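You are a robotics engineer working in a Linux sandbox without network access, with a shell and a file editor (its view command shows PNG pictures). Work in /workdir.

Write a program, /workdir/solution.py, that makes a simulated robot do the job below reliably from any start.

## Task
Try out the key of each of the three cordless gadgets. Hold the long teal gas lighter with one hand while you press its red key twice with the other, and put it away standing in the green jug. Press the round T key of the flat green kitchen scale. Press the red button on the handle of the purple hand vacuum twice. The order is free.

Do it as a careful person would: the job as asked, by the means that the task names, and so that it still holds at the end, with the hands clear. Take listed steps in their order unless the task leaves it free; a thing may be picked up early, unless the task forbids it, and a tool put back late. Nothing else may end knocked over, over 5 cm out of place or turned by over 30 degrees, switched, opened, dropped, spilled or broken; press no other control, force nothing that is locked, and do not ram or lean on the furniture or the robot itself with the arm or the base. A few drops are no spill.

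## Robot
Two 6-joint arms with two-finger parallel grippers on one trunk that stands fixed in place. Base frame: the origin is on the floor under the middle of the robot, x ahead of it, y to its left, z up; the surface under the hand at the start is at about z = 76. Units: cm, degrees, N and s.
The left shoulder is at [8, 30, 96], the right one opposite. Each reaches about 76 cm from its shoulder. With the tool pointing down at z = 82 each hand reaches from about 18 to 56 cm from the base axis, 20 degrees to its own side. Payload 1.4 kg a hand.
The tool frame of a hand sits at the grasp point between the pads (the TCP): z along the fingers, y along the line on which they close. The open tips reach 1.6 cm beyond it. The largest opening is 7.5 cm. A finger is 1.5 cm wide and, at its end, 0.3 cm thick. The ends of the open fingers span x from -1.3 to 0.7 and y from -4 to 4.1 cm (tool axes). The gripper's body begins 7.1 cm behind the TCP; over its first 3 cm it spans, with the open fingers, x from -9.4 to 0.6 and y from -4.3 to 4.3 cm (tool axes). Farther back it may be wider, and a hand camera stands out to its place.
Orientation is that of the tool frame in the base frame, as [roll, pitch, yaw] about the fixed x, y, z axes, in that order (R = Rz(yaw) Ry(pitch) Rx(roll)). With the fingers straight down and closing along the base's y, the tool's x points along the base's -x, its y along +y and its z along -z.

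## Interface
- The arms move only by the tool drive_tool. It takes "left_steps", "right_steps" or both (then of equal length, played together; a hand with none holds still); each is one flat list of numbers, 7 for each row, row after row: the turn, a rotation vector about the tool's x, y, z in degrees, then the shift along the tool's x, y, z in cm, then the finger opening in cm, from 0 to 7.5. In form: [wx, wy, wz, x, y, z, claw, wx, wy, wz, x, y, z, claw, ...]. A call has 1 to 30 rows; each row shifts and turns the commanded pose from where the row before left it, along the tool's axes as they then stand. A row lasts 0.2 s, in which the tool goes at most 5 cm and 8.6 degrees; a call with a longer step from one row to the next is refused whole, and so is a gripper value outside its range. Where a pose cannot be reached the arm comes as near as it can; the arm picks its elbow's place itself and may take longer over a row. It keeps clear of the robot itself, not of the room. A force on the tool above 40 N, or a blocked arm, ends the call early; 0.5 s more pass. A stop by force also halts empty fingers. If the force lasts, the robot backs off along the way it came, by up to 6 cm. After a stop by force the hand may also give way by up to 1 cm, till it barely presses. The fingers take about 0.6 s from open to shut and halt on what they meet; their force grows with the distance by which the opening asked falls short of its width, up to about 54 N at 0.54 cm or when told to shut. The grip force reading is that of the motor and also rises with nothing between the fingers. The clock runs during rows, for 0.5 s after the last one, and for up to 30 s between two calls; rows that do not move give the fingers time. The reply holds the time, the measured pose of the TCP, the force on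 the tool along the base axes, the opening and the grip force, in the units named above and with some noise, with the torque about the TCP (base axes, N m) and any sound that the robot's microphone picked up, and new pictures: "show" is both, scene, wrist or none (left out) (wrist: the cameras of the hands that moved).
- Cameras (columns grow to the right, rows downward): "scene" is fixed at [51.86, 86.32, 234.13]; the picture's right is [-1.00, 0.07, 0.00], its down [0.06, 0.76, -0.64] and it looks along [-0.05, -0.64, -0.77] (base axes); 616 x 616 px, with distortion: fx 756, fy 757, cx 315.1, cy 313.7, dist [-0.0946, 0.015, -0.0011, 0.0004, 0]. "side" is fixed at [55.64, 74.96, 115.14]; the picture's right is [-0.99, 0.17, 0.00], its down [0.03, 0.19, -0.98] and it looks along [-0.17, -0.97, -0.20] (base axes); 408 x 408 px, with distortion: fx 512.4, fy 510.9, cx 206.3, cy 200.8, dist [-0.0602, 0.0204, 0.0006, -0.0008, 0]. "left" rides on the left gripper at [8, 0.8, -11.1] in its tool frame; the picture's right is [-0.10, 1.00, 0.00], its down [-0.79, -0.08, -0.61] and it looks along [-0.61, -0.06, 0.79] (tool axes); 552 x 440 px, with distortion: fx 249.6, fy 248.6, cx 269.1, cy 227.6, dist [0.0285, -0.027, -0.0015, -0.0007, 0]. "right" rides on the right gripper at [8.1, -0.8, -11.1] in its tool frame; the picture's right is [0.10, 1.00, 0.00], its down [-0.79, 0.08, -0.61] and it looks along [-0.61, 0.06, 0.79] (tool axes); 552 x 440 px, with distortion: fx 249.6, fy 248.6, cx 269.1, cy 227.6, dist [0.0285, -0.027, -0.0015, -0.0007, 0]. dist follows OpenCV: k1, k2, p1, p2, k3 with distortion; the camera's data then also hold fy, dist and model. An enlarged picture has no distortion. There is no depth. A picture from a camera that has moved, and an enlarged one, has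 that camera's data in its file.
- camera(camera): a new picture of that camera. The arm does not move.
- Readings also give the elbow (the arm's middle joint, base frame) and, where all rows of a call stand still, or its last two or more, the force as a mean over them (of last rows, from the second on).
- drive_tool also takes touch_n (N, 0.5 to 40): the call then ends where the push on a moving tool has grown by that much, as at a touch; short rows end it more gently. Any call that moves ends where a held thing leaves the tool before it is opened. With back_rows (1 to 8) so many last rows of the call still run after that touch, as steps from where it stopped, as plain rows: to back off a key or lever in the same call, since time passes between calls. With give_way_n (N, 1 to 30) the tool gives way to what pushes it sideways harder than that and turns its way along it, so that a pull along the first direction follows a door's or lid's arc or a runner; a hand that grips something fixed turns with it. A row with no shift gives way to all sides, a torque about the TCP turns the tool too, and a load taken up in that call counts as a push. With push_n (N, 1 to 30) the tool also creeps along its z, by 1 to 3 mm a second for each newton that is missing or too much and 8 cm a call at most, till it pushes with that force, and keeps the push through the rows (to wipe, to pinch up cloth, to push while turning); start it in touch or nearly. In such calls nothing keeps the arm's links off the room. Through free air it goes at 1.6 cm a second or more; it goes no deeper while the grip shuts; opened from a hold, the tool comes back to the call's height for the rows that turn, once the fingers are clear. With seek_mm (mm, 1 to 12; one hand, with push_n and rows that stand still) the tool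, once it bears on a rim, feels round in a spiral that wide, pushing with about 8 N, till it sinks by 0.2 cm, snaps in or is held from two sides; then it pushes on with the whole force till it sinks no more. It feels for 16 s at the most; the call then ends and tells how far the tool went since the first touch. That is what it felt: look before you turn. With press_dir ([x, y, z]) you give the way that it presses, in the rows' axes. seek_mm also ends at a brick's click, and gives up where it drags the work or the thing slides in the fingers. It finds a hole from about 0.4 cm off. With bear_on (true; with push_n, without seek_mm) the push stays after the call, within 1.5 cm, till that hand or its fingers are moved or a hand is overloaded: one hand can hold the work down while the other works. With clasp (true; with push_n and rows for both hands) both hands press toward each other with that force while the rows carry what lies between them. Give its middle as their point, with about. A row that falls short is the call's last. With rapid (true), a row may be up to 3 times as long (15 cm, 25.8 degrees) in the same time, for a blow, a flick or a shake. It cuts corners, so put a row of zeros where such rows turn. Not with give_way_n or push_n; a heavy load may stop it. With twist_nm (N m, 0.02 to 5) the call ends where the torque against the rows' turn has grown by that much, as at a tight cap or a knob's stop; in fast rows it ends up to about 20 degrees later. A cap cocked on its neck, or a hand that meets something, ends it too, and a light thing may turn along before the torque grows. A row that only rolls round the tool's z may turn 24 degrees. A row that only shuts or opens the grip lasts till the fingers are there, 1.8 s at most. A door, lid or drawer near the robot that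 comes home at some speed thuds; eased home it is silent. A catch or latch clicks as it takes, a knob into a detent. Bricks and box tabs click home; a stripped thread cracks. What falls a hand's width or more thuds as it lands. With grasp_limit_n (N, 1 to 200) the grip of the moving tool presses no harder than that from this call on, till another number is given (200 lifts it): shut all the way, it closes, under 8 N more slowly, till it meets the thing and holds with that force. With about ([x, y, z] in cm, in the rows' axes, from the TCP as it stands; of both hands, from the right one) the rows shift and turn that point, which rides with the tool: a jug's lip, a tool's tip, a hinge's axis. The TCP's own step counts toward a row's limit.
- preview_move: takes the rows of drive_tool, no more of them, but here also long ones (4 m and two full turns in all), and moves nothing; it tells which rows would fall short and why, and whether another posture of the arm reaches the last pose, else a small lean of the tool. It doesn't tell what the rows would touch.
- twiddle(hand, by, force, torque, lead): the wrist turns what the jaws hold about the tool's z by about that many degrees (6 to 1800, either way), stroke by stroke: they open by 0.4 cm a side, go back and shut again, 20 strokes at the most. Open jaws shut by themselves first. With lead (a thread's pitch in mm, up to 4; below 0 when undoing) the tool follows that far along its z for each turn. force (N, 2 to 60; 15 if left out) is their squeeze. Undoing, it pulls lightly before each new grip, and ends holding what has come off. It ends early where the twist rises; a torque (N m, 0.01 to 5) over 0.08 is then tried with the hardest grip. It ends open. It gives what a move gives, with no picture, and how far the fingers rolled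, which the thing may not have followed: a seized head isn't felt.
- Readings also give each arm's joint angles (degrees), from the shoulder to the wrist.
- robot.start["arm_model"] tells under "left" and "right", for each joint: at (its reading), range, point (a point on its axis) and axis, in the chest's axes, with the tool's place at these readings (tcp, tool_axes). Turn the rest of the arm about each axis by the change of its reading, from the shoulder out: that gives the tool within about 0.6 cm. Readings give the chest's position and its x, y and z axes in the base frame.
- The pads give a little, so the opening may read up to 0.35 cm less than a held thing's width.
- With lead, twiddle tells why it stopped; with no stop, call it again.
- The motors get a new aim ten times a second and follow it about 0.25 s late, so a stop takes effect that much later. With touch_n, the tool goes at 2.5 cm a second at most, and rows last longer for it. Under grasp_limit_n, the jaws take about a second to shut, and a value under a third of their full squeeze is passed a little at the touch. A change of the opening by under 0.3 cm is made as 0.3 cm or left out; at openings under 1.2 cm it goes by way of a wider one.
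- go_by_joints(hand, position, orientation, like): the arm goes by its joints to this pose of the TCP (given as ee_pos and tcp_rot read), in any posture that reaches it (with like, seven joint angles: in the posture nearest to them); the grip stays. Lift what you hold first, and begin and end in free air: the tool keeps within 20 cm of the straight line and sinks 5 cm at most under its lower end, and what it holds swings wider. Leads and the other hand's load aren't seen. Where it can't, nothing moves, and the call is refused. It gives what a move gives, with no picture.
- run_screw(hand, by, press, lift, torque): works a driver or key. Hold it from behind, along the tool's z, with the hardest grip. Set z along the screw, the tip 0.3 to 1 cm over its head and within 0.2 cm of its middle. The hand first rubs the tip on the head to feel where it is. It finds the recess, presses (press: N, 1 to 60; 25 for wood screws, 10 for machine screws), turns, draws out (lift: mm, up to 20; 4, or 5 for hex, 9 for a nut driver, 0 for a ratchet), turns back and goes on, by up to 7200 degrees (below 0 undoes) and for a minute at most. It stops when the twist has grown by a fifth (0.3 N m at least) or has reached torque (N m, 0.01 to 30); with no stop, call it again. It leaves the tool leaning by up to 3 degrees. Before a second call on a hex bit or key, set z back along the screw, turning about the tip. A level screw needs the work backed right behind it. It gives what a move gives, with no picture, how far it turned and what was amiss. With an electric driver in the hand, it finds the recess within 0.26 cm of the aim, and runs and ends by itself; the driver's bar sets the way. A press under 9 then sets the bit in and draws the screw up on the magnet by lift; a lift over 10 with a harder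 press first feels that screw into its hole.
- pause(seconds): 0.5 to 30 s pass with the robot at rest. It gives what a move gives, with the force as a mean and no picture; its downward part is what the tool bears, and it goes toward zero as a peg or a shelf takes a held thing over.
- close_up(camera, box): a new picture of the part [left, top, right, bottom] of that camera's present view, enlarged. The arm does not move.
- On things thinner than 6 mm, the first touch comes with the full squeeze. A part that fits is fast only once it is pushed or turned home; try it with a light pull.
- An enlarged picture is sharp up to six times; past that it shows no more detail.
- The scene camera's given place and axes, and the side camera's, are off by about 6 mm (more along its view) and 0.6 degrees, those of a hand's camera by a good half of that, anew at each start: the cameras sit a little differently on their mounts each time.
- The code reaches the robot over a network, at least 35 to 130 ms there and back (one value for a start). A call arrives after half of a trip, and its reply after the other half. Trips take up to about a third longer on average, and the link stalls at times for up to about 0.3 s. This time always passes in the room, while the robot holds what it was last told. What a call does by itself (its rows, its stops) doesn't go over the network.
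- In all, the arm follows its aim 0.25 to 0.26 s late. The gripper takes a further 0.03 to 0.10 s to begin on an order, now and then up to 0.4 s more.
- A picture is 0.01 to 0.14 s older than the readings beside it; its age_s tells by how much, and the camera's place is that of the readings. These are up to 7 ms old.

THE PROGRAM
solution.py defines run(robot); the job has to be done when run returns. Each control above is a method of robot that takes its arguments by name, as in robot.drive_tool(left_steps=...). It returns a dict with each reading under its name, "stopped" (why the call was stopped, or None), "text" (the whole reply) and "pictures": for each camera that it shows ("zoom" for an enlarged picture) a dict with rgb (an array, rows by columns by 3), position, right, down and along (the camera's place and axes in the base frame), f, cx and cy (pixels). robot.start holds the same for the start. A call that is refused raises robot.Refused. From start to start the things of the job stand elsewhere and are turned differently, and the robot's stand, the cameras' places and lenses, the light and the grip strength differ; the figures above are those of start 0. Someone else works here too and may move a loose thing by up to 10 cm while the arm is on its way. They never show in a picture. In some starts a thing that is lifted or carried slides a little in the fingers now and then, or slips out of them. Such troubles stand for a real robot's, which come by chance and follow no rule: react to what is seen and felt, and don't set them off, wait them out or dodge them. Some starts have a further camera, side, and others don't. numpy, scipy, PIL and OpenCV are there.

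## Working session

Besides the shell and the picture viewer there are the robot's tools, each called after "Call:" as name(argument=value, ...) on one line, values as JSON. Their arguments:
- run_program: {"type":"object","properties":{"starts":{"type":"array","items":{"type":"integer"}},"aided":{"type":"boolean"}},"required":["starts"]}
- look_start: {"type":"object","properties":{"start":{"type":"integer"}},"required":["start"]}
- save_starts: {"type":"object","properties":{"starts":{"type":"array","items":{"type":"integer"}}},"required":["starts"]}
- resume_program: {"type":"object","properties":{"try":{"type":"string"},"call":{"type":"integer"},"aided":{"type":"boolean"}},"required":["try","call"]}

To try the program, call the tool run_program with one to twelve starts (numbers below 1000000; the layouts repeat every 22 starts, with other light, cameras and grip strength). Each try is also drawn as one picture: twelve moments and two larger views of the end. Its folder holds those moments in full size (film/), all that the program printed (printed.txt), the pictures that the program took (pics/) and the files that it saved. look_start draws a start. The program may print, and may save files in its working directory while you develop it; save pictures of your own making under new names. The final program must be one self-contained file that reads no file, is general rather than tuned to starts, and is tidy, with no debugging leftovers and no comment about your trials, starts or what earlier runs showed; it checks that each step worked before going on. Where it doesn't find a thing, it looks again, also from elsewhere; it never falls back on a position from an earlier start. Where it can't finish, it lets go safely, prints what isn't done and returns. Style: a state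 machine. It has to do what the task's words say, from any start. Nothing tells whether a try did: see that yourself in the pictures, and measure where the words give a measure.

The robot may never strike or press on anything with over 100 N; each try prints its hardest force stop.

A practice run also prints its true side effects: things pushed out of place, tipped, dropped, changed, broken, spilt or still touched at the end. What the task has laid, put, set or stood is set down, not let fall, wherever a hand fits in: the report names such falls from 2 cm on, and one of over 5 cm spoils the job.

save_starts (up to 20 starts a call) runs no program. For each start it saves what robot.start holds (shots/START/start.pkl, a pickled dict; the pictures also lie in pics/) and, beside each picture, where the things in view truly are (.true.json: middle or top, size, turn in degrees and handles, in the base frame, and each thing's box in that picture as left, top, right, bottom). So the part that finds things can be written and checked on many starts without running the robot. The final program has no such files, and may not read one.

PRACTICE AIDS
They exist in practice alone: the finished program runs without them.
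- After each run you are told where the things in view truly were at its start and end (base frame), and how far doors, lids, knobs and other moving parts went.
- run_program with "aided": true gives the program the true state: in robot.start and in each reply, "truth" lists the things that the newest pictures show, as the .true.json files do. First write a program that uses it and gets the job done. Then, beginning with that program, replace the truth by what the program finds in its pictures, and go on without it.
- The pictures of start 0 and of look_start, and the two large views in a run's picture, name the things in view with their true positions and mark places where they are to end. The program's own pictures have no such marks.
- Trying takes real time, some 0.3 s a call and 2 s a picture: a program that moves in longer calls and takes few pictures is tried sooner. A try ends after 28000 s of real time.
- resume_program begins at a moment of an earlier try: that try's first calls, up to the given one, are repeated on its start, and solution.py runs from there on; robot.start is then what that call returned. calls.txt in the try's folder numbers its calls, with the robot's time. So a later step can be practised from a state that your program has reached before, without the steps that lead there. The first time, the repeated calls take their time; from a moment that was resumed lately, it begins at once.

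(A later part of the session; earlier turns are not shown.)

```bash
cd /workdir/dev; cat src/c_view.py src/d_things.py
```

```text
# ---------------------------------------------------------------- pictures and calibration

class View:
    """One picture of a hand camera."""

    def __init__(self, picture, arm, arms):
        self.rgb, self.patches = picture["rgb"], {}
        self.arm, self.q, self.postures = arm, arm.q, {a: a.q for a in arms}
        axes = np.array([picture["right"], picture["down"], picture["along"]]).T
        self.mount = arm.pose(arm.read_q, False).inverse() @ Pose(np.array(picture["position"]), rot(rotvec(axes)))
        self.f = picture["f"]
        self.lens = np.array([[self.f, 0, picture["cx"]], [0, picture.get("fy", self.f), picture["cy"]], [0, 0, 1]])
        self.dist = np.array(picture.get("dist", np.zeros(5)), float)
        self.size = np.array(self.rgb.shape[1::-1])
        self.place()

    def place(self):
        """Work out where the camera and the arms truly were, by the present calibration."""
        self.camera = self.arm.pose(self.q) @ self.mount.nudged(self.arm.mount)
        middles, radii = (np.concatenate(part) for part in zip(*[a.balls(q, False) for a, q in self.postures.items()]))
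        ahead = self.camera.local(middles)[:, 2] > radii + 2
        self.in_the_way = middles[ahead], radii[ahead]

    def sees(self, points):
        """Which of the points lie in the picture with no part of the arms before them."""
        pixels = self.pixels(points)
        inside = ((pixels > 3) & (pixels < self.size - 4)).all(1) & (self.camera.local(points)[:, 2] > 3)
        return inside & in_sight(self.camera.p, points, *self.in_the_way)

    def pixels(self, points):
        local = self.camera.local(points)
        x, y = np.moveaxis(local[..., :2] / np.maximum(local[..., 2:], 1e-3), -1, 0)
        k1, k2, p1, p2, k3 = self.dist
        rr = np.minimum(x * x + y * y, 2.2)
        gain = 1 + rr * (k1 + rr * (k2 + rr * k3)) + 2 * (p1 * y + p2 * x)
        return np.stack([x * gain + p2 * rr, y * gain + p1 * rr], -1) * np.diag(self.lens)[:2] + self.lens[:2, 2]

    def rays(self, pixels):
        """Unit directions of the pixels in the camera's own axes."""
        flat = cv2.undistortPoints(np.array(pixels, float).reshape(-1, 1, 2), self.lens, self.dist)[:, 0]
        return unit(np.c_[flat, np.ones(len(flat))])

    def on_level(self, pixels, z):
        """Where the pixels' rays meet the level z."""
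        rays = self.rays(pixels) @ self.camera.R.T
        return self.camera.p + rays * (z - self.camera.p[2]) / np.minimum(rays[:, 2:], -1e-3)


GRIPPER_IN_PICTURE = np.array([[0.07, 1], [0.07, 0.68], [0.35, 0.39], [0.41, 0.39], [0.4, 0.67], [0.56, 0.67],
                               [0.55, 0.39], [0.62, 0.39], [0.9, 0.68], [0.9, 1]])
# A finger's end as its camera sees it, from the apex round; y counts from the pad.
FINGER_OUTLINE = np.array([[0.55, 0.2, 1.55], [0.55, 0.32, 1.55], [0.7, 0.55, -0.83], [0.7, 0.99, -2.28],
                           [-1.45, 0, 0.3], [-0.3, 0.04, 1.55], [0.55, 0.08, 1.55]])
# Usual values and likely spread of an arm's errors: joint offsets, camera shift, camera turn, base shift.
ARM_USUAL = np.r_[0, 0.5, -0.15, [0] * 12]
ARM_SPREAD = np.r_[0.4, 0.35, 0.35, 3.0, 3.0, 3.0, 0.25, 0.25, 0.7, [0.35] * 3, [0.1] * 3]
VIEW_SPREAD = np.r_[[0.05] * 3, [0.08] * 3]


def texture(view, level):
    """Spots of texture as (rays, descriptors): those of the picture, and those of its plan view of the level."""
    sift = cv2.SIFT_create(1200, contrastThreshold=0.012)
    grey = cv2.cvtColor(view.rgb, cv2.COLOR_RGB2GRAY)
    room = cv2.fillPoly(np.full_like(grey, 255), [np.int32(GRIPPER_IN_PICTURE * view.size)], 0)
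    grid = np.stack(np.meshgrid(np.arange(0, 45, 1 / 7), np.arange(-40, 40, 1 / 7), [level]), -1)[:, :, 0]
    grid[..., :2] += view.camera.p[:2]
    plan = view.pixels(grid).astype(np.float32)
    flat = [cv2.remap(image, plan, None, cv2.INTER_LINEAR) for image in (grey, room)]
    found = []
    for image, mask in ((grey, room), flat):
        spots, codes = sift.detectAndCompute(image, cv2.erode(mask, np.ones((7, 7))))
        pixels = np.array([spot.pt for spot in spots], np.float32).reshape(-1, 1, 2)
        if len(spots) > 20:
            pixels = pixels if image is grey else view.pixels(grid[0, 0] + np.c_[pixels[:, 0] / 7, np.zeros(len(spots))])
        found.append((view.rays(pixels), codes) if len(spots) > 20 else None)
    return found


def ray_miss(base, a, b):
    """The angle (rad) by which two rays from the ends of base fail to meet."""
    return (base * np.cross(a, b)).sum(-1) / np.hypot(length(np.cross(base, a)), length(np.cross(base, b)))


def match_features(views, level):
    """Spots of texture that two views share: the views' indices and the two rays of each."""
    features, matcher, pairs = [texture(view, level) for view in views], cv2.BFMatcher(), []
    for (i, j), kind in itertools.product(itertools.combinations(range(len(views)), 2), (0, 1)):
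        if features[i][kind] is None or features[j][kind] is None:
            continue
        (a, codes_a), (b, codes_b), one, two = features[i][kind], features[j][kind], views[i].camera, views[j].camera
        best = [m for m, second in matcher.knnMatch(codes_a, codes_b, k=2) if m.distance < 0.75 * second.distance]
        partner = {m.trainIdx: m.queryIdx for m in sorted(best, key=lambda m: -m.distance)}
        a, b = a[list(partner.values())], b[list(partner)]
        likely = np.abs(ray_miss(two.p - one.p, a @ one.R.T, b @ two.R.T)) < 0.1
        a, b = a[likely], b[likely]
        if len(a) >= 18:
            agree = cv2.findEssentialMat(a[:, :2] / a[:, 2:], b[:, :2] / b[:, 2:], np.eye(3), cv2.RANSAC, 0.999, 0.003)[1]
            keep = np.flatnonzero(agree)
            if len(keep) >= max(15, len(a) / 2):
                keep = keep[::1 + len(keep) // 50]
                pairs.append((np.full(len(keep), i), np.full(len(keep), j), a[keep], b[keep]))
    if len(pairs) < len(views):
        raise Setback("the hand cameras see too little texture to calibrate the arms")
    return [np.concatenate(part) for part in zip(*pairs)]


def find_fingertips(views):
    """The apexes of a hand's open fingers in tool axes, and their rays in that hand's camera.

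    The fingers stand still in the pictures, so they stay dark where all backgrounds are laid over each other.
    """
    view, arm, scale = views[0], views[0].arm, 3
    brightest = np.log(np.max([v.rgb.max(2) for v in views], 0) + np.float32(10))
    apexes, pixels = [], []
    for side in (-1, 1):
        outline = (FINGER_OUTLINE + [0, arm.gap / 2, 0]) * [1, side, 1]
        corners = view.pixels(arm.pose(view.q).at(outline))
        left, top = np.int32(corners[0]) - 40
        patch = cv2.resize(brightest[top:top + 90, left:left + 80], None, fx=scale, fy=scale)
        wedge = np.zeros((50 * scale, 40 * scale), np.float32)
        cv2.fillPoly(wedge, [np.int32(16 * scale * (corners - corners[0] + 20))], 1, shift=4)
        edges = cv2.GaussianBlur(wedge, (0, 0), 2.5 * scale) - cv2.GaussianBlur(wedge, (0, 0), 0.6 * scale)
        best = cv2.minMaxLoc(cv2.matchTemplate(patch, edges - edges.mean(), cv2.TM_CCORR))[3]
        apexes.append(outline[0])
        pixels.append((np.array(best) + 0.5) / scale - 0.5 + 20 + [left, top])
    return np.array(apexes), view.rays(pixels)


def calibrate(arms, views):
    """Fit the arms' joint offsets and camera mounts; return points that lie on the worktop.

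    The views have to agree on the room's texture, the worktop has to be level, and each camera has to see
    its own fingertips where they are.
    """
    level = arms[0].tool.p[2] - 12.0
    first, second, rays_a, rays_b = match_features(views, level)
    own = {arm: [k for k, view in enumerate(views) if view.arm is arm] for arm in arms}
    tips = {arm: find_fingertips([views[k] for k in own[arm]]) for arm in arms}
    count, f = len(arms) * len(ARM_SPREAD), views[0].f

    def errors(x, level):
        """In pixels: how the rays miss each other, the level and the fingertips. Also where they meet."""
        places, axes, at_tips = np.zeros((len(views), 3)), np.zeros((len(views), 3, 3)), []
        steps = x[count:-1].reshape(-1, 6) * VIEW_SPREAD
        for arm, values in zip(arms, ARM_USUAL + x[:count].reshape(len(arms), -1) * ARM_SPREAD):
            arm.offset, arm.mount, arm.shift = values[:6], values[6:12], np.zeros(3)
            arm.shift = arm.tool.p - arm.pose(arm.home).p + values[12:]
            mine = own[arm]
            camera = views[mine[0]].mount.nudged(arm.mount)
            p, R = arm.chain(np.array([views[k].q for k in mine]))[:2]
            places[mine], axes[mine] = p + R @ camera.p + steps[mine, :3], rot(steps[mine, 3:]) @ R @ camera.R
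            at_tips.append(f * (unit(camera.local(tips[arm][0])) - tips[arm][1]).ravel())
        a, b = np.einsum("nij,nj->ni", axes[first], rays_a), np.einsum("nij,nj->ni", axes[second], rays_b)
        base, normal = places[second] - places[first], np.cross(a, b)
        reach = (np.cross(base, b) * normal).sum(1) / (normal * normal).sum(1)
        points = places[first] + reach[:, None] * a
        off_level = f * length(normal) * (points[:, 2] - level - x[-1]) / np.maximum(places[first, 2] - level, 5) / 2
        return np.r_[f * ray_miss(base, a, b), np.where(a[:, 2] < -0.3, off_level, 99), np.ravel(at_tips)], points

    x = np.zeros(count + 6 * len(views) + 1)
    for turn, tolerance in enumerate((20, 10, 5, 2.5, 1.2, 1.2, 0.8, 0.6, 0.4, 0.4, 0.4)):
        if turn == 5:
            heights = errors(x, level)[1][:, 2]
            levels = arms[0].tool.p[2] - np.arange(4, 25, 0.25)
            level = levels[(np.abs(heights - levels[:, None]) < 0.75).sum(1).argmax()]
        error = errors(x, level)[0]
        J = np.array([errors(x + step, level)[0] - error for step in 1e-3 * np.eye(len(x))]).T / 1e-3
        weight = 1 / (tolerance ** 2 + error ** 2)
        weight[len(first):2 * len(first)] *= (turn >= 5) * (np.abs(error[len(first):2 * len(first)]) < 3 * tolerance)
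        x -= np.linalg.solve((J.T * weight) @ J + np.eye(len(x)), (J.T * weight) @ error + x)
    error, points = errors(x, level)
    miss, flat = np.abs(error[:len(first)]), np.abs(points[:, 2] - level - x[-1]) < 0.25
    if np.median(miss) > 0.5 or flat.sum() < 50:
        raise Setback("the hand cameras' views do not agree")
    for view in views:
        view.place()
    return points[flat & (miss < 0.5)]


# ---------------------------------------------------------------- the things and how to find them

# Hue from and to (half degrees), saturation from and to, least brightness.
COLOURS = {"red": (-7, 8, 135, 255, 35), "teal": (76, 102, 55, 255, 22), "green": (34, 78, 45, 255, 28),
           "mint": (33, 85, 28, 100, 60), "purple": (130, 172, 45, 150, 35)}
AROUND = np.array([heading(a)[:2] for a in range(0, 360, 15)])


def ring(radius, z):
    """Points round a level circle, as balls (x, y, z, radius) of no size."""
    return np.c_[AROUND * radius, np.full(len(AROUND), z), np.zeros(len(AROUND))]


def button(radius, height):
    return np.vstack([ring(radius, 0), ring(radius, -height)])


def block(xs, ys, zs, edge):
    """The corner balls of a block with rounded edges."""
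    return np.array([[*corner, edge] for corner in itertools.product(*[(a + edge, b - edge) for a, b in (xs, ys, zs)])])


def slab(xs, ys, z, corner):
    """The edge points of a level face with rounded corners."""
    return np.vstack([ring(corner, z) + [x, y, 0, 0] for x in (xs[0] + corner, xs[1] - corner)
                      for y in (ys[0] + corner, ys[1] - corner)])


# Each thing's axes start at the middle of its key's top (the jug's: of its mouth), with z up.
# parts: the colour and the convex shape of its body and of its key. bulk: capsules (end, end, radius) round it.
# rests: the ways it can lie, as a roll about its x and the height of its origin over the worktop.
Thing = namedtuple("Thing", "name parts bulk rests")
LIGHTER = Thing("lighter",
                [("teal", block((-8.0, 3.0), (-1.2, 1.2), (-3.85, -0.9), 0.6)), ("red", button(0.82, 0.75))],
                [((-6.6, 0, -2.3), (1.5, 0, -2.3), 1.7), ((3, 0, -2.3), (15.6, 0, -2.3), 0.5)],
                [(0, 3.8), (90, 1.2), (-90, 1.2)])
VACUUM = Thing("vacuum",
               [("purple", np.vstack([ring(radius, x)[:, [2, 0, 1, 3]] + [0, 0, -9.9, 0]
                                      for radius, x in ((4.7, 1.8), (5.2, -5), (4.6, -9), (3, -10.6))])),
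                ("red", button(0.8, 0.75))],
               [((-6, 0, -9.5), (10, 0, -9.8), 5.6), ((10, 0, -10.5), (24, 0, -12), 4.4), ((-8, 0, -2), (1, 0, -2), 1.7)],
               [(0, 15.4)])
SCALE = Thing("scale", [("mint", slab((-1.8, 14.2), (-2.25, 10.25), -0.3, 2.2)), ("dark", button(0.92, 0.2))],
              [((0.5, y, -3.3), (12, y, -3.3), 3.0) for y in (0, 4, 8)],
              [(0, 1.5)])
JUG = Thing("jug",
            [("green", np.vstack([ring(4.1, 0), ring(5.0, -6), ring(5.15, -10), ring(4.8, -13), ring(4.2, -15.8),
                                  [[9.3, 0, -2.5, 0.4], [9.3, 0, -8.6, 0.4]]]))],
            [((0, 0, -16), (0, 0, -4.5), 5.4)]
            + [(4 * heading(a) - 0.4 * UP, 4 * heading(a + 45) - 0.4 * UP, 0.6) for a in range(0, 360, 45)]
            + [((4, 0, -2.4), (9.3, 0, -2.4), 0.7), ((9.3, 0, -2.4), (9.3, 0, -9), 0.7)],
            [(0, 16.0)])
THINGS = (VACUUM, SCALE, LIGHTER, JUG)
ON_WORKTOP = np.array([10, 10, 0.12, 0.3, 0.3, 60])      # how freely a fit may shift and turn a thing that lies


def colour_mask(hsv, colour):
    hue, saturation, value = np.moveaxis(hsv.astype(int), 2, 0)
    if colour == "dark":
        mint = colour_mask(hsv, "mint")
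        return value < (0.6 * np.percentile(value[mint], 70) if mint.any() else 0)
    first, last, palest, fullest, darkest = COLOURS[colour]
    return ((hue - first) % 180 <= last - first) & (saturation >= palest) & (saturation <= fullest) & (value >= darkest)


def patches(view, colour):
    """The view's patches of a colour as (area, middle, border), the largest first."""
    if colour not in view.patches:
        hsv = cv2.cvtColor(cv2.GaussianBlur(view.rgb, (0, 0), 0.6 * np.sqrt(view.f / 250)), cv2.COLOR_RGB2HSV)
        mask = colour_mask(hsv, colour).astype(np.uint8)
        if colour != "dark":
            mask = cv2.morphologyEx(mask, cv2.MORPH_OPEN, np.ones((3, 3)))
        borders, nesting = cv2.findContours(mask, cv2.RETR_CCOMP, cv2.CHAIN_APPROX_NONE)
        found = [(cv2.contourArea(b), b[:, 0].mean(0), b[:, 0]) for k, b in enumerate(borders) if nesting[0, k, 3] < 0]
        view.patches[colour] = sorted([f for f in found if f[0] >= 10], key=lambda f: -f[0])
    return view.patches[colour]


def outline(view, colour, points, slack):
    """Normals of planes through the camera that touch the colour's patch within slack of the points."""
    if view.camera.local(points)[:, 2].min() < 3:
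        return None
    hull = cv2.convexHull(view.pixels(points).astype(np.float32))
    scale = view.f / length(points.mean(0) - view.camera.p)
    reach = slack * scale
    most = 1.5 * cv2.contourArea(hull) + reach * cv2.arcLength(hull, True)
    near = [p for p in patches(view, colour) if p[0] < most and cv2.pointPolygonTest(hull, tuple(p[1]), True) > -reach]
    if not near:
        return None
    near = [p for p in near if p[0] > min(0.06 * near[0][0], 0.4 * scale ** 2)][:1 if colour in ("red", "dark") else 5]
    rays = view.rays(cv2.convexHull(np.vstack([p[2] for p in near])))
    extent = (rays[:, :2] / rays[:, 2:] @ AROUND.T).max(0) + 0.5 / view.f
    return unit(np.c_[AROUND, -extent]) @ view.camera.R.T


def fit(thing, views, guess, spread, slacks=(3.0, 1.2, 0.5), axes=np.eye(3)):
    """Move a thing's shapes from a guess till they touch its outlines in the views.

    spread tells how freely it may shift along and turn about the axes.
    Returns the pose, and for each part how many tangents agree with it and how many ought to.
    """
    pose, freedom = guess, np.kron(np.eye(2), axes) / spread
    for slack in slacks:
        outlines = [(k, view, balls, outline(view, colour, pose.at(balls[:, :3]), slack + balls[:, 3].max()))
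                    for k, (colour, balls) in enumerate(thing.parts) for view in views]
        for tolerance in slack * np.array([0.5, 0.3, 0.2, 0.15]):
            curvature = freedom @ freedom.T
            slope = curvature @ np.r_[pose.p - guess.p, rotvec(pose.R @ guess.R.T)]
            agree = np.zeros((len(thing.parts), 2))
            for k, view, balls, normals in outlines:
                points = pose.at(balls[:, :3])
                if normals is None:
                    agree[k, 1] += len(AROUND) * view.sees(points).all()
                    continue
                beyond = normals @ (points - view.camera.p).T + balls[:, 3]
                touching = balls[beyond.argmax(1)]
                points, error = pose.at(touching[:, :3]) + normals * touching[:, 3:], beyond.max(1)
                shown, blur = view.sees(points), 0.8 * length(points - view.camera.p) / view.f
                if thing is JUG:                 # the far side of its rim shows no green
                    shown &= (touching[:, 2] < 0) | (touching[:, :2] @ unit(pose.local(view.camera.p)[:2]) > -0.5)
                J = np.c_[normals, np.radians(np.cross(points - pose.p, normals))]
                weight = shown / (tolerance ** 2 + blur ** 2 + error ** 2)
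                curvature, slope = curvature + (J.T * weight) @ J, slope + (J.T * weight) @ error
                agree[k] += (shown & (np.abs(error) < 0.2 + 0.03 * np.ptp(balls[:, 1]) + 1.5 * blur)).sum(), shown.sum()
            step = -np.linalg.solve(curvature, slope)
            pose = Pose(pose.p + step[:3], rot(step[3:]) @ pose.R)
    return pose, agree


def convincing(agree, part=0):
    """Whether one part's outline bears a fit out, and the other's does not speak against it."""
    return agree[part, 0] >= 10 and agree[:, 0].sum() >= 0.55 * agree[:, 1].sum()


def search(thing, views, counter):
    """The pose of a thing that rests on the worktop anywhere in the views, or None."""
    colour, body = thing.parts[0]
    middle, spots, best, best_score = body[:, :3].mean(0), [], None, 0
    for view in views:
        for area, centre, _ in patches(view, colour)[:3]:
            spot = view.on_level(centre, counter + thing.rests[0][1] + middle[2])[0]
            size = area * (length(spot - view.camera.p) / view.f) ** 2
            if size > 0.1 * np.sort(np.ptp(body[:, :3], axis=0))[1:].prod() and length(spot[:2]) < 100:
                spots.append((area, spot, view))
    tried = []
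    for _, spot, view in sorted(spots, key=lambda s: -s[0]):
        if any(length(spot - other) < 3 for other in tried) or len(tried) == 4:
            continue
        tried.append(spot)
        some = [view] + [v for v in views if v is not view and v.sees(spot[None])[0]][-4:]
        for (roll, height), yaw in itertools.product(thing.rests, range(0, 360, 45)):
            R = rot([0, 0, yaw]) @ rot([roll, 0, 0])
            pose, agree = fit(thing, some, Pose(np.r_[(spot - R @ middle)[:2], counter + height], R), ON_WORKTOP)
            score = (1.5 * agree[:, 0] - 0.5 * agree[:, 1]).sum()
            if convincing(agree) and score > best_score:
                best, best_score = pose, score
    return best


def handle_in_jug(view, jug):
    """Whether the view shows the lighter's teal handle just over the jug's mouth."""
    spot = jug.at([0, 0, 4])
    scale = view.f / length(spot - view.camera.p)
    return any(area > 5 * scale ** 2 and length(middle - view.pixels(spot)) < 7 * scale
               for area, middle, _ in patches(view, "teal"))
```

```bash
cd /workdir/dev; cat src/e_rig.py; sed -n 1,280p src/f_job.py
```

```text
# ---------------------------------------------------------------- moving and looking

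CAMERA = np.array([8.0, 0.0, -11.1])                     # a hand's camera, tool axes
CLEAR_SIGHT = unit([-0.25, 0.0, 1.0])                    # the middle of what it sees beyond the fingers


class Rig:
    """The robot's two arms: their motion, readings, sounds and pictures."""

    def __init__(self, robot):
        self.robot = robot
        self.left, self.right = self.arms = [Arm(robot.start, hand) for hand in HANDS]
        self.clicks = 0
        self.counter = -np.inf           # height of the worktop
        self.obstacles = {}              # name: capsules (end, end, radius)

    def other(self, arm):
        return self.right if arm is self.left else self.left

    def note(self, reply):
        for arm in self.arms:
            arm.note(reply)
        self.clicks += (reply.get("heard") or "").count("click")
        return reply

    def drive(self, aims, pace=1.0, rest=1):
        """Command the arms along straight lines in joint space. aims maps an arm to one posture or several."""
        ways = {arm: np.vstack([arm.aim, aims[arm]]) for arm in aims}
        swing = max(np.abs(np.diff(way, axis=0)).max() * (len(way) - 1) for way in ways.values())
        for count in itertools.count(1 + int(swing / (8 * pace))):
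            rows = {arm: arm.rows(way, count, rest) for arm, way in ways.items()}
            if all(length(r[:, :3]).max() <= 8.4 * pace and length(r[:, 3:6]).max() <= 4.5 * pace
                   for r in rows.values()):
                break
        for first in range(0, count + rest, 30):
            self.play({arm: r[first:first + 30] for arm, r in rows.items()})
        for arm, way in ways.items():
            arm.aim = way[-1]

    def stroke(self, ways, ends, count):
        """Go out along the ways, then back to the ends in so many rows, all in a single call."""
        self.play({arm: np.vstack([arm.rows(np.vstack([arm.aim, way]), 16, 1),
                                   arm.rows(np.vstack([way[-1], ends[arm]]), count, 0)]) for arm, way in ways.items()})
        for arm in ways:
            arm.aim = ends[arm]

    def play(self, rows):
        reply = self.note(self.robot.drive_tool(**{arm.hand + "_steps": rows[arm].ravel().tolist() for arm in rows}))
        if reply["stopped"] or "out of reach" in reply["text"]:
            for arm in rows:
                arm.aim = arm.read_q
            raise Setback("a move ended early: %s" % (reply["stopped"] or "out of reach"))

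    def set_gap(self, arm, gap):
        if abs(gap - arm.asked_gap) + abs(gap - arm.gap) > 0.2:
            arm.asked_gap = gap
            self.drive({arm: arm.aim}, rest=3)

    def clearance(self, arm, q, ignore=(), margin=1.2):
        """The least room that the arm has to the worktop, the things on it and the other arm."""
        middles, radii = arm.balls(q)
        room = middles[..., 2] - self.counter - 0.2
        for name, capsules in self.obstacles.items():
            for a, b, radius in capsules if name not in ignore else ():
                share = np.clip((middles - a) @ (b - a) / ((b - a) @ (b - a)), 0, 1)
                room = np.minimum(room, length(middles - a - share[..., None] * (b - a)) - radius - margin)
        if "arm" not in ignore:
            others, their_radii = self.other(arm).balls(self.other(arm).q)
            room = np.minimum(room, (length(middles[..., None, :] - others) - their_radii).min(-1) - 1.0)
        return (room - radii).min(-1)

    def route(self, arm, goal):
        """Postures that lead to goal, raising the arm at the shoulder on the way where that is needed.

        Where the start or the goal is close to something, the way may be as close, but only near them.
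        """
        ends = np.array([arm.q, goal])
        places, spare = arm.chain(ends)[0], self.clearance(arm, ends) - 0.3
        for lifts in sorted(itertools.product((0, 6, 12, 20, 30), repeat=2), key=sum):
            way = [arm.q, arm.q - lifts[0] * SHOULDER, goal - lifts[1] * SHOULDER, goal]
            qs = np.vstack([np.linspace(a, b, 3 + int(np.abs(b - a).max() / 3)) for a, b in zip(way, way[1:])])
            least = (spare + 0.1 * length(arm.chain(qs)[0][:, None] - places)).min(1)
            if (self.clearance(arm, qs) >= np.minimum(least, 1.0)).all():
                return [q for q, lift in zip(way[1:], (*lifts, 1)) if lift]
        return None

    def travel(self, arm, goal, pace=1.0):
        way = self.route(arm, goal)
        if way is None:
            raise Setback("no free way for the %s arm" % arm.hand)
        arm.trail = []
        for q in way[:-1]:
            self.drive({arm: q}, pace, rest=0)
        self.drive({arm: goal + FRICTION * np.clip(goal - arm.q, -1, 1)}, pace)

    def step(self, arm, q, pace=0.3):
        """One short move to a posture."""
        self.drive({arm: arm.aim_for(q)}, pace, rest=2)

    def steer(self, arm, goal):
        """One short move to a pose."""
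        q = arm.solve(goal, arm.q, margin=1.0)
        if q is None:
            raise Setback("the %s arm cannot reach a pose" % arm.hand)
        arm.trail.append(arm.q)
        self.step(arm, q)

    def retreat(self, arm):
        """Go back the way the arm came till it is clear of everything."""
        while arm.trail and self.clearance(arm, arm.q) < 0.5:
            self.step(arm, arm.trail.pop())

    def settle(self, arm, goal, tolerance=0.2):
        for _ in range(4):
            if length(arm.pose().p - goal.p) > tolerance:
                self.steer(arm, goal)

    def free_posture(self, arm, goal, room=0.0, seed=None, **leeway):
        """A posture for the pose that leaves so much room, or None."""
        q = arm.solve(goal, seed)
        return q if q is not None and self.clearance(arm, q, **leeway) >= room else None

    def vantage(self, arm, points, skip=0):
        """A posture from which the arm's camera has the points in plain sight, or None."""
        target, other = points.mean(0), self.other(arm)
        toward, found = bearing(target - arm.shoulder), []
        for distance, tilt, turn, roll in itertools.product(
                range(24, 80, 6), (25, 40, 55, 70), (0, 30, -30), (0, 80 * arm.side, -80 * arm.side)):
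            R = leaning(toward + turn, tilt, roll)
            eye = target - distance * R @ CLEAR_SIGHT
            goal, rays = Pose(eye - R @ CAMERA, R), unit((points - eye) @ R)
            if goal.p[2] < self.counter + 20 or (np.abs(rays - CLEAR_SIGHT)[:, :2] > [0.28, 0.6]).any():
                continue
            if any(length(eye - e) < 12 for e in found) or not in_sight(eye, points, *other.balls(other.q, False)).all():
                continue
            q = self.free_posture(arm, goal, 2.0)
            if q is not None and q[2] > 48 and self.route(arm, q):
                found.append(eye)
                if len(found) > skip:
                    return q
        return None

    def look(self, arm):
        self.note(self.robot.pause(seconds=0.5))         # the soft joints swing out
        reply = self.note(self.robot.camera(camera=arm.hand))
        return View(reply["pictures"][arm.hand], arm, self.arms)

    def zoom(self, view, points, margin):
        """An enlarged picture of the points, or the view itself if they fill too much of it."""
        pixels = view.pixels(np.atleast_2d(points))
        low, high = pixels.min(0) - margin, pixels.max(0) + margin
        half = view.size / 2 * max(((high - low) / view.size).max(), 0.2)
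        if half[0] > 0.4 * view.size[0]:
            return view
        middle = np.clip((low + high) / 2, half, view.size - half)
        reply = self.robot.close_up(camera=view.arm.hand, box=[int(v) for v in np.r_[middle - half, middle + half]])
        return View(self.note(reply)["pictures"]["zoom"], view.arm, self.arms)


# ---------------------------------------------------------------- the job

# Fingertip places and (bearing, tilt, roll) from which the hands look over the worktop.
SURVEY = {"left": [(38, 22, 102, -20, 10, 0), (40, 12, 110, -40, 25, 0), (44, 10, 104, -25, 25, 75),
                   (44, 8, 100, -75, 32, -20), (43, 10, 101, 5, 28, 25), (46, 4, 100, -30, 20, 0)],
          "right": [(40, -30, 102, 0, 10, 0), (41, -42, 108, -22, 22, 0), (46, -32, 105, 0, 25, 80),
                    (46, -28, 101, 60, 32, 30), (46, -32, 102, -60, 28, -10), (46, -26, 103, 10, 20, -50)]}
RAISE = np.array([0, -20, -5, 15, 0, 0])                 # takes a hand up from where it starts
# Ways to take the lighter. lean: of the fingers toward its nozzle; slant: of the fingers away from the robot;
# side: 1 with the camera over the nozzle, else -1; back: the distance behind its key.
Grip = namedtuple("Grip", "lean slant side back")
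WORKING_GRIPS = [Grip(lean, slant, 1, 2.5) for slant in (0, 5, 10) for lean in (30, 25, 20)]
SHIFTING_GRIPS = [Grip(lean, slant, side, back) for slant in (0, 10, 20, 30) for back in (2.5, -1.5, 5.0)
                  for lean in (10, 0, -10, -20, -30, 20, 30) for side in (1, -1)]
OPENING = 4.6                                            # of the fingers as they go round its handle
NOZZLE_TIP = np.array([16.0, 0.0, -2.3])                 # in the lighter's axes
LIGHTER_BALLS = np.array([[x, 0, -2.3, 1.7] for x in (-6.5, -4, -1, 1.5)]
                         + [[x, 0, -2.3, 0.6] for x in (5, 8, 11, 13.5, 15.5)])
IN_HAND = np.array([0.6, 0.2, 0.6, 2, 8, 2])             # how freely a fit may shift and turn it, tool axes
JUG_DEPTH = 15.2                                         # from the jug's mouth to just over its bottom
FIRMER, FIRMEST = 4, 26                                  # a key that does not click is pressed harder, up to a limit
LONGEST_LEAD = 8.0                                       # a call may leave the command so far beyond the hand
HOVER = 3.5                                              # from where a hand takes its last look at a key


def body_points(thing, pose):
    return pose.at(np.vstack([balls[:, :3] for _, balls in thing.parts]))


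def finger_edge(key, R):
    """The point of the shut fingers' end that meets a key first, in tool axes."""
    return FINGERTIP + np.tanh(-5 * key.R[:, 2] @ R) * [0.4, 0.25, 0]


def fingertip_on(key, R, height):
    """The tool pose with axes R whose shut fingers are over the key's middle.

    The first 1.5 cm of the height go straight up from the key, the rest back along the fingers.
    """
    return Pose(key.at([0, 0, min(height, 1.5)]) - R @ (finger_edge(key, R) + [0, 0, max(height - 1.5, 0)]), R)


def between_pads(held):
    """The lighter's pose in tool axes once the pads have centred it and turned two of its faces square."""
    face = max(held.R.T[1:], key=lambda axis: abs(axis[1]))
    R = rot(np.degrees(np.cross(face, [0, np.sign(face[1]), 0]))) @ held.R
    middle = np.array([held.local(np.zeros(3))[0], 0, -2.3])
    return Pose(held.at(middle) * [1, 0, 1] - R @ middle, R)


class Job:
    """The state machine. Each state is a method that returns the next state."""

    def __init__(self, robot):
        self.rig = Rig(robot)
        self.holder, self.presser = self.rig.right, self.rig.left
        self.worktop = None                              # points seen on the worktop
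        self.poses = {}                                  # where the things lie, by name
        self.presses = {"vacuum": 2, "scale": 1, "lighter": 2}
        self.forces = {"vacuum": 7, "scale": 7, "lighter": 13}
        self.held = None                                 # the lighter's pose in the holder's tool axes
        self.stowed = False
        self.tries = Counter()                           # how often each state was entered

    def run(self):
        state = self.survey
        while state:
            self.tries[state] += 1
            try:
                state = state()
            except (Setback, self.rig.robot.Refused) as trouble:
                print("%s: %s" % (state.__name__, trouble))
                state = None if state == self.finish else self.recover if self.tries[self.recover] < 25 else self.finish
        for name, count in self.presses.items():
            if count > 0:
                print("Not done: the %s's key still needs %d press(es)." % (name, count))
        if not self.stowed:
            print("Not done: the lighter is not standing in the jug.")

    # ---- states

    def survey(self):
        """Look over the worktop with both hands, calibrate the arms and find the things."""
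        rig, views = self.rig, []
        if self.tries[self.survey] == 1:
            rig.drive({arm: arm.home + RAISE for arm in rig.arms})
        for places in zip(*[SURVEY[arm.hand] for arm in rig.arms]):
            rig.drive({arm: arm.solve(self.survey_pose(place), true=False) for arm, place in zip(rig.arms, places)})
            views += [rig.look(arm) for arm in rig.arms]
        self.worktop = calibrate(rig.arms, views)
        rig.counter = np.median(self.worktop[:, 2])
        for thing in THINGS:
            self.spot(thing, views)
        return self.choose

    def choose(self):
        """Go on with the first step that is still due and has not been tried too often."""
        if self.worktop is None:
            return self.survey if self.tries[self.survey] < 3 else None
        holding = self.held is not None
        steps = [(self.seek, 2, len(self.poses) < len(THINGS)),
                 (self.try_vacuum, 9, self.presses["vacuum"] > 0 and not holding),
                 (self.try_scale, 7, self.presses["scale"] > 0 and not holding),
                 (self.pick_up, 10, not self.stowed and not holding),
                 (self.try_lighter, 14, self.presses["lighter"] > 0 and holding),
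                 (self.stow, 6, holding)]
        return next((state for state, most, due in steps if due and self.tries[state] < most), self.finish)

    def seek(self):
        """Look again for what the survey did not show."""
        for thing in THINGS:
            if thing.name not in self.poses:
                self.locate(thing)
        return self.choose

    def try_vacuum(self):
        self.try_key(VACUUM)
        if self.presses["vacuum"] == -1:
            print("The vacuum's key bounced and clicked once too often, so it gets switched off again.")
            self.presses["vacuum"] = 1
        return self.choose

    def try_scale(self):
        self.try_key(SCALE)
        return self.choose

    def pick_up(self):
        """Take the lighter off the worktop by its handle."""
        rig, arm = self.rig, self.holder
        self.park(self.presser)
        rig.set_gap(arm, 7.5)
        self.locate(JUG)
        self.locate(LIGHTER)
        rig.set_gap(arm, OPENING)
        grip, q = self.plan_grip(self.poses["lighter"], WORKING_GRIPS + SHIFTING_GRIPS, (1.2, 0.5, -0.2))
        if grip is None:
            raise Setback("no way to take the lighter")
        rig.travel(arm, q)
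        rig.steer(arm, self.grip_pose(self.poses["lighter"], grip, 4.0))
        lighter = self.confirm(LIGHTER, rig.look(arm))
        for height in (2.5, 1.2, 0.3):
            rig.steer(arm, self.grip_pose(lighter, grip, height))
        rig.settle(arm, self.grip_pose(lighter, grip, 0))
        rig.set_gap(arm, 3.4)
        rig.set_gap(arm, 0.0)
        if not 1.8 < arm.gap < 3.4:
            raise Setback("the fingers did not close on the lighter's handle")
        self.hold(between_pads(arm.pose().inverse() @ lighter))
        for height in (2.0, 4.0):
            rig.steer(arm, self.grip_pose(lighter, grip, height))
        self.check_hold()
        return self.choose if grip in WORKING_GRIPS else self.shift

    def shift(self):
        """Lay the lighter where it can be taken with a grip that leaves its key free, or at least a handier one."""
        self.lay_down([WORKING_GRIPS[:1], WORKING_GRIPS[2::3], SHIFTING_GRIPS[:4], []])
        return self.choose

    def try_lighter(self):
        """Hold the lighter out low over the worktop and press its key once with the other hand."""
        rig, holder, presser = self.rig, self.holder, self.presser
        rig.set_gap(presser, 0.0)
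        shown, poke, q = self.plan_showing()
        if q is None:
            return self.shift
        if shown is not holder.q:
            self.park(presser)
            rig.travel(holder, shown, 0.5)
            self.check_hold()
        rig.travel(presser, q)
        before = self.carried()
        rig.steer(presser, fingertip_on(before, before.R @ poke, HOVER))
        view = rig.look(presser)
        self.check_hold(view)
        if length(self.carried().p - before.p) > 1.2:
            raise Setback("the lighter has slid in the fingers")
        aim, R = self.sight_key(view), self.carried().R @ poke
        self.press(LIGHTER, presser, R, lambda: self.carried().shifted(aim), holder)
        return self.choose

    def stow(self):
        """Lower the lighter into the jug, nozzle first, while the other hand's camera watches."""
        rig, holder, watcher = self.rig, self.holder, self.presser
        self.park(watcher)
        plan, entry = self.plan_stowing()
        rig.travel(holder, entry, 0.5)
        q = rig.vantage(watcher, self.poses["jug"].at([[0, 0, -8], [0, 0, 0], [0, 0, 20]]))
        if q is None:
            raise Setback("no place from which to watch the jug")
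        rig.travel(watcher, q)
        for depths in ((-3,), (-1, 2, 5, 8, 10.5), (12.5, 14.3, JUG_DEPTH)):
            self.watch_stowing()
            for depth in depths:
                rig.steer(holder, self.stowing_pose(plan, depth))
        tool = holder.pose()
        self.hold(None)
        for gap in (holder.gap + 0.6, holder.gap + 1.6, holder.gap + 2.8, 7.5):
            rig.set_gap(holder, gap)
        for back in (4, 8):
            rig.steer(holder, tool.nudged([0, 0, -back, 0, 0, 0]))
        return self.verify

    def verify(self):
        """See whether the lighter's handle stands out of the jug."""
        rig, jug = self.rig, self.poses["jug"]
        rig.obstacles["lighter"] = [(jug.at([0, 0, 2]), jug.at([0, 0, 5]), 5.5)]
        for arm in rig.arms:
            view = self.look_at(arm, jug.at([[0, 0, -4], [0, 0, 10]]))
            if view is not None and handle_in_jug(view, jug):
                self.stowed = True
                return self.choose
        del rig.obstacles["lighter"]
        print("verify: the lighter is not in the jug")
        return self.choose

    def recover(self):
        """Let go of what is not held properly, bring the hands clear and see whether the lighter fell."""
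        rig, holder = self.rig, self.holder
        rig.note(rig.robot.pause(seconds=1.0))
        fallen = self.carried() if self.held is not None and holder.gap < 1.0 else None
        if fallen is not None:
            self.hold(None)
        if self.held is None and holder.gap > 1.0:
            rig.set_gap(holder, max(holder.asked_gap, OPENING))
        for arm in rig.arms:
            rig.retreat(arm)
        if fallen is None:
            return self.choose
        self.poses["lighter"] = Pose(np.r_[fallen.p[:2], rig.counter + 3.8], rot(UP * bearing(fallen.R[:, 0])))
        return self.verify if length((fallen.at(NOZZLE_TIP) - self.poses["jug"].p)[:2]) < 8 else self.choose

    def finish(self):
        """Lay the lighter down if it is still held, and take the hands away."""
        if self.held is not None:
            self.lay_down([[]])
        for arm in self.rig.arms:
            self.park(arm)

    # ---- knowing where things are

    def remember(self, thing, pose):
        self.poses[thing.name] = pose
        self.rig.obstacles[thing.name] = [(pose.at(a), pose.at(b), radius) for a, b, radius in thing.bulk]

    def resting(self, thing):
        """The thing's known pose, at the height that it has when it lies on the worktop."""
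        p, R = self.poses[thing.name]
        return Pose(np.r_[p[:2], self.rig.counter + thing.rests[0 if R[2, 2] > 0.7 else -1][1]], R)

    def find(self, thing, views):
        """The pose of a lying thing in the views, near its known place or else anywhere, or None."""
        if thing.name in self.poses:
            known = self.resting(thing)
            pose, agree = fit(thing, views, known, ON_WORKTOP * [1, 1, 1, 1, 1, 0.1])
            if convincing(agree) or convincing(agree, -1) and length(pose.p - known.p) < 0.6:
                return pose
        return search(thing, views, self.rig.counter)

    def spot(self, thing, views):
        """Note where the views show a thing; tell whether they do."""
        pose = self.find(thing, views)
        if pose is not None:
            self.remember(thing, pose)
        return pose is not None

    def confirm(self, thing, view):
        """The pose of a thing as a last look shows it, if that is where the hand expects it."""
        expected = body_points(thing, self.poses[thing.name])
        if not self.spot(thing, [view]):
            self.rig.retreat(view.arm)
            self.locate(thing)
            raise Setback("the %s was out of sight" % thing.name)
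        if length(body_points(thing, self.poses[thing.name]) - expected).mean() > 1.5:
            raise Setback("the %s is not where it was" % thing.name)
        return self.poses[thing.name]

    def look_at(self, arm, points, skip=0):
        """A view of the points by the arm's camera, or None."""
        q = self.rig.vantage(arm, points, skip)
        if q is None:
```

```bash
cd /workdir/dev; sed -n 281,600p src/f_job.py
```

```text
            return None
        self.rig.travel(arm, q)
        return self.rig.look(arm)

    def locate(self, thing):
        """Look at a thing afresh: where it was, from several sides if need be, then all over the worktop."""
        rig, last = self.rig, self.poses.get(thing.name)
        near, far = rig.arms if thing is SCALE else rig.arms[::-1]
        for arm, skip in ((near, 0), (near, 1), (far, 0)) if last else ():
            view = self.look_at(arm, body_points(thing, last), skip)
            found = view is not None and self.spot(thing, [view])
            if arm is far:
                self.park(arm)
            if found:
                return
        for arm in (near, far):
            views = []
            for place in () if len(arm.load) else SURVEY[arm.hand]:
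                q = rig.free_posture(arm, self.survey_pose(place), 1.0)
                if q is not None and rig.route(arm, q):
                    rig.travel(arm, q)
                    views.append(rig.look(arm))
                    if self.spot(thing, views[-2:]):
                        return
            self.park(arm)
        raise Setback("the %s is not in sight" % thing.name)

    def survey_pose(self, place):
        return Pose(np.array(place[:3], float) + UP * (self.rig.left.tool.p[2] - 88.5), leaning(*place[3:]))

    def park(self, arm):
        q = np.r_[0, arm.home[1:4], 90, 0] + RAISE
        if np.abs(q - arm.q).max() > 3:
            self.rig.travel(arm, q)

    def front_edge(self, y):
        """The x at which the worktop begins, at this y."""
        nearest = np.argsort(np.abs(self.worktop[:, 1] - y))[:len(self.worktop) // 3]
        return np.percentile(self.worktop[nearest, 0], 2)

    # ---- pressing keys

    def try_key(self, thing):
        """Press the key of a thing that lies on the worktop once."""
        rig = self.rig
        if thing.name not in self.poses:
            self.locate(thing)
        key = self.poses[thing.name]
        arm = min(rig.arms, key=lambda a: length(a.shoulder - key.p) - 6 * a.side)
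        self.park(rig.other(arm))
        rig.set_gap(arm, 0.0)
        R, q = self.plan_poke(arm, key)
        rig.travel(arm, q)
        rig.steer(arm, fingertip_on(key, R, HOVER))
        view = rig.look(arm)
        self.confirm(thing, view)
        key = self.measure_key(thing, view)
        self.press(thing, arm, R, lambda: key)

    def plan_poke(self, arm, key):
        """The most upright tool axes that can press a key from above, and a posture over it."""
        rig, toward = self.rig, bearing(key.p - arm.shoulder)
        for tilt, turn, roll in itertools.product(range(15, 66, 5), (0, 15, -15), (90 * arm.side, -90 * arm.side)):
            R = leaning(toward + turn, tilt, roll)
            q = rig.free_posture(arm, fingertip_on(key, R, HOVER + 3), 1.0)
            low = None if q is None else rig.free_posture(arm, fingertip_on(key, R, 0), -1.4, q)
            if low is not None and min(q[2], low[2]) > 75 - 0.7 * tilt:
                return R, q
        raise Setback("a key is out of reach")

    def measure_key(self, thing, view):
        """The key's pose, from an enlarged picture of it."""
        pose, key = self.resting(thing), thing._replace(parts=thing.parts[1:])
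        zoom = self.rig.zoom(view, body_points(key, pose), 30)
        pose, agree = fit(key, [zoom], pose, np.array([1, 1, 0.1, 0.1, 0.1, 0.1]), (1.0, 0.4))
        if not convincing(agree):
            raise Setback("the %s's key is not plain to see" % thing.name)
        return pose

    def sight_key(self, view):
        """By how much the presser's own camera sees the held lighter's key off its supposed place."""
        supposed = self.carried()
        zoom = self.rig.zoom(view, supposed.at([[3, 0, -2], [-2, 0, -1]]), 25)
        pose, agree = fit(LIGHTER, [view, zoom], supposed, np.array([0.4, 0.4, 0.4, 2, 2, 2]), (2.0, 1.0, 0.5))
        if agree[1, 0] < 20:
            raise Setback("the lighter's key is not plain to see")
        return pose.p - supposed.p

    def press(self, thing, arm, R, key, brace=None):
        """Press a key once from over it. key() tells its pose; brace is the arm that holds the thing."""
        rig, heard, force = self.rig, self.rig.clicks, self.forces[thing.name]
        try:
            rig.steer(arm, fingertip_on(key(), R, 1.5))
            for _ in range(3):
                if length(self.tip_offset(arm, key()) - [0, 0, 1]) > 0.3:
                    rig.step(arm, self.tip_over(arm, key(), 1.0), 0.15)
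            on_key = rig.clicks > heard or self.push(arm, key, force, brace)
            rig.steer(arm, fingertip_on(key(), R, HOVER + 2))
        finally:
            self.presses[thing.name] -= rig.clicks - heard
        if rig.clicks == heard:
            self.forces[thing.name] = min(force + FIRMER * on_key, FIRMEST)
            raise Setback("the %s's key %s" % (thing.name, "needs more than %d N" % force if on_key else "was missed"))

    def tip_offset(self, arm, key):
        """Where the fingertip is in the key's axes."""
        return key.local(arm.pose().at(finger_edge(key, arm.pose().R)))

    def tip_over(self, arm, key, height):
        """A near posture that has the fingertip so high over the key's middle."""
        tip = key.at(self.tip_offset(arm, key))
        return arm.q + arm.turn_for(tip, key.at([0, 0, height]) - tip)

    def push(self, arm, key, force, brace):
        """Go down on a key, wind the soft joints up for the force and lift off; tell whether the tip stayed on it.

        Touch and push are one stroke: a fingertip that lingers on a light key trembles and clicks it twice.
        """
        place, normal = key().p, key().R[:, 2]
        slack, per_newton = {arm: arm.aim_for(self.tip_over(arm, key(), -0.5))}, {arm: arm.windup(place, -normal)}
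        if brace is not None:
            slack[brace], per_newton[brace] = brace.aim, brace.windup(place, normal)
        kept, lift = min(force, LONGEST_LEAD / arm.give(arm.q, key())), arm.turn_for(place, 3.0 * normal)
        self.rig.stroke({a: slack[a] + np.outer([0, force / 2, force], per_newton[a]) for a in slack},
                        {a: slack[a] + kept * per_newton[a] for a in slack}, 1 + int((force - kept) / 2))
        offset = self.tip_offset(arm, key())
        self.rig.drive({a: [slack[a], slack[a] + lift * (a is arm)] for a in slack}, 0.4)
        return offset[2] > -2.0 and length(offset[:2]) < 1.2

    # ---- handling the lighter

    def hold(self, held):
        """Note how the lighter lies in the holder's fingers, or with None that it is let go."""
        self.held = held
        self.holder.load = NO_LOAD if held is None else np.c_[held.at(LIGHTER_BALLS[:, :3]), LIGHTER_BALLS[:, 3]]
        self.rig.obstacles.pop("lighter", None)

    def carried(self):
        return self.holder.pose() @ self.held

    def check_hold(self, side_view=None):
        """See how the lighter lies in the fingers now. A view from the side tells best how it has pivoted."""
        view, tool = self.rig.look(self.holder), self.holder.pose()
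        if self.holder.gap < 1.0:
            raise Setback("the lighter slipped out")
        for pivot in (0, 20, -20, 40, -40):
            pose, agree = fit(LIGHTER, [view], tool.nudged([0, 0, 0, 0, pivot, 0]) @ self.held, IN_HAND, axes=tool.R)
            if convincing(agree) or convincing(agree, 1):
                break
        else:
            raise Setback("the held lighter is not plain to see")
        if side_view is not None:
            seen, agree = fit(LIGHTER, [side_view], pose, IN_HAND * [2, 5, 2, 0.5, 1, 0.5], axes=tool.R)
            if convincing(agree):
                pose = fit(LIGHTER, [view], Pose(pose.p, seen.R), IN_HAND * [1, 1, 1, 1, 0.1, 1], axes=tool.R)[0]
        self.hold(tool.inverse() @ pose)

    def grip_pose(self, lighter, grip, height):
        along = heading(bearing(lighter.R[:, 0]))
        slant = np.copysign(grip.slant, np.cross(lighter.p - self.holder.shoulder, along)[2])
        axes = frame(rot(-slant * along) @ UP, along)
        R = axes @ frame(rot([0, -grip.lean, 0]) @ -UP, np.array([grip.side, 0.0, 0.0]))
        middle = np.r_[lighter.at([-grip.back, 0, -2.3])[:2], self.rig.counter + 1.5]
        return Pose(middle + (0.65 + grip.slant / 35) * axes[:, 2] + height * UP, R)

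    def plan_grip(self, lighter, grips, margins=(1.2,)):
        """The first of the grips that the holder can make, and a posture over it."""
        rig, arm = self.rig, self.holder
        for margin, grip in itertools.product(margins, grips):
            q = rig.free_posture(arm, self.grip_pose(lighter, grip, 0), ignore=["lighter"], margin=margin)
            q = None if q is None else rig.free_posture(arm, self.grip_pose(lighter, grip, 6), 0.0, q, margin=margin)
            if q is not None:
                return grip, q
        return None, None

    def places(self):
        """Poses in which the held lighter could lie along the front of the worktop, the nearest first."""
        now, places = self.carried(), []
        roll, height = min(LIGHTER.rests, key=lambda rest: (self.held.R @ rot([-rest[0], 0, 0]))[2, 2])
        for y in range(-48, -5, 2):
            edge = self.front_edge(y)
            for inward, yaw in itertools.product((3, 5, 7, 9), range(-110, 120, 15)):
                R = rot([0, 0, yaw]) @ rot([roll, 0, 0])
                lighter = Pose(np.array([edge + inward, y, self.rig.counter + height]), R)
                if min(lighter.at(NOZZLE_TIP)[0], lighter.at([-5, 0, -2.3])[0] - 2) > edge:
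                    places.append(lighter)
        return sorted(places, key=lambda p: length(p.p - now.p) + 0.15 * length(rotvec(p.R @ now.R.T)))

    def plan_laying(self, wishes):
        """Where to lay the lighter, and a posture over that place.

        Each wish lists grips, of which one has to be possible there; the first wish that can be met counts.
        """
        rig, arm, reachable = self.rig, self.holder, []
        for lighter in self.places():
            goal = lighter @ self.held.inverse()
            q = rig.free_posture(arm, goal.shifted(0.8 * UP), 0.0)
            q = None if q is None else rig.free_posture(arm, goal.shifted(4 * UP), 1.0, q)
            if q is not None:
                reachable.append((lighter, q))
        for grips, (lighter, q) in itertools.product(wishes, reachable):
            with unloaded(arm):
                suits = not grips or all(self.plan_grip(lighter.shifted(error), grips)[0]
                                         for error in ([1, 0, 0], [0, -1, 0], [0, 1, 0]))
            if suits and rig.route(arm, q):
                return lighter, q
        raise Setback("no place to lay the lighter")

    def lay_down(self, wishes):
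        rig, arm = self.rig, self.holder
        self.park(self.presser)
        lighter, q = self.plan_laying(wishes)
        goal = lighter @ self.held.inverse()
        rig.travel(arm, q, 0.5)
        self.check_hold()
        goal = goal.shifted(lighter.at([-2.5, 0, -2.3]) - (goal @ self.held).at([-2.5, 0, -2.3]))
        for height in (2.0, 0.8, 0.0):
            rig.steer(arm, goal.shifted(height * UP))
        self.hold(None)
        rig.set_gap(arm, OPENING)
        self.remember(LIGHTER, lighter)
        rig.steer(arm, goal.shifted(4 * UP))

    def plan_showing(self):
        """The holder's posture for the press, the presser's tool axes in the lighter's, and the presser's posture."""
        holder, now = self.holder, self.holder.q
        try:
            for holder.q, room in self.showings():
                pokes = list(self.pokes(room))
                if pokes:
                    return holder.q, *min(pokes, key=lambda poke: self.presser.give(poke[1], self.carried()))
        finally:
            holder.q = now
        return None, None, None

    def pokes(self, room):
        """The presser's ways to the held lighter's key: its tool axes in the lighter's, and a posture over it."""
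        lighter = self.carried()
        for lean, around, side in itertools.product((45, 50, 55), (0, 20, -20), (1, -1)):
            poke = rot([0, 0, around]) @ frame(rot([0, lean, 0]) @ -UP, np.array([0.0, side, 0.0]))
            over, on = (fingertip_on(lighter, lighter.R @ poke, height) for height in (HOVER + 2, 0))
            q = self.rig.free_posture(self.presser, over, 0.3)
            low = None if q is None else self.presser.solve(on, q, margin=8)
            if low is not None and low[2] > 45 and self.hand_room(low) >= room:
                yield poke, q

    def showings(self):
        """Postures that hold the lighter out to the presser, the best first, each with the room to keep.

        The arms are stiffest when its key is turned halfway toward the robot.
        """
        rig, holder = self.rig, self.holder
        if length(self.presser.pose().p - self.carried().p) < 12:
            yield holder.q, 0.7
        y = 0.4 * holder.shoulder[1]
        for rolls, room in itertools.product(((50, 35), (20, 65, 5), (80, -15, -30, -45)), (1.8, 1.0)):
            for roll, inward, yaw in itertools.product(rolls, (7, 5, 3), (80, 95, 65, 110, 45)):
                place = np.array([self.front_edge(y) + inward, y, rig.counter + 8.5])
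                lighter = Pose(place, rot([0, 0, yaw]) @ rot([-roll, 0, 0]))
                q = rig.free_posture(holder, lighter @ self.held.inverse(), 1.0, ignore=["arm"])
                if q is not None and q[2] > 45:
                    yield q, room

    def hand_room(self, q):
        """The room between the holder, its load aside, and the presser at posture q."""
        (a, ra), (b, rb) = self.presser.balls(q), self.holder.balls(self.holder.q, False)
        return (length(a[:, None] - b) - ra[:, None] - rb).min()

    def stowing_pose(self, plan, depth):
        """The tool pose that has the nozzle's tip so deep in the jug, through the middle of its mouth."""
        toward, lean = plan
        lean = min(np.radians(lean), np.arctan2(2.2, max(depth, 1e-3)))
        down = heading(toward) * np.sin(lean) - UP * np.cos(lean)
        fingers = self.held.R[2] * [0, 1, 1]
        R = frame(down, heading(toward)) @ frame([1, 0, 0], fingers).T
        return Pose(self.poses["jug"].p + down * depth / np.cos(lean) - R @ NOZZLE_TIP, R) @ self.held.inverse()

    def plan_stowing(self):
        """The bearing and lean with which the lighter can enter the jug, and a posture over it."""
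        rig, arm = self.rig, self.holder
        toward = bearing(self.poses["jug"].p - arm.shoulder)
        for lean, turn in itertools.product((8, 16, 24, 32, 40, 0), (0, 15, -15, 30, -30, 45, -45)):
            plan = toward + turn, lean
            entry = q = rig.free_posture(arm, self.stowing_pose(plan, -4), 0.5, ignore=["arm"])
            with unloaded(arm):
                for depth in (0, 5, 10, JUG_DEPTH):
                    q = None if q is None else rig.free_posture(arm, self.stowing_pose(plan, depth), -1.0, q, ignore=["arm"])
            if q is not None:
                return plan, entry
        raise Setback("no way to put the lighter into the jug")

    def watch_stowing(self):
        """Check that the jug is still where it was, and see how the lighter lies in the fingers.

        The watching camera looks from low down, so it tells little about the jug's distance.
        """
        rig, jug = self.rig, self.poses["jug"]
        view = rig.look(self.presser)
        seen = self.find(JUG, [rig.zoom(view, body_points(JUG, jug), 20)]) or self.find(JUG, [view])
        if seen is not None:
            along, across, _ = np.abs((seen.p - jug.p) @ frame(UP, jug.p - view.camera.p))
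            if max(along / 3.2, across / 1.3) < 0.8 + 0.2 * self.tries[self.stow]:
                return self.check_hold(rig.zoom(view, body_points(LIGHTER, self.carried()), 20))
            self.remember(JUG, seen)
        rig.retreat(self.holder)
        self.park(self.presser)
        self.locate(JUG)
        raise Setback("the jug is not where it was")


def run(robot):
    Job(robot).run()
```

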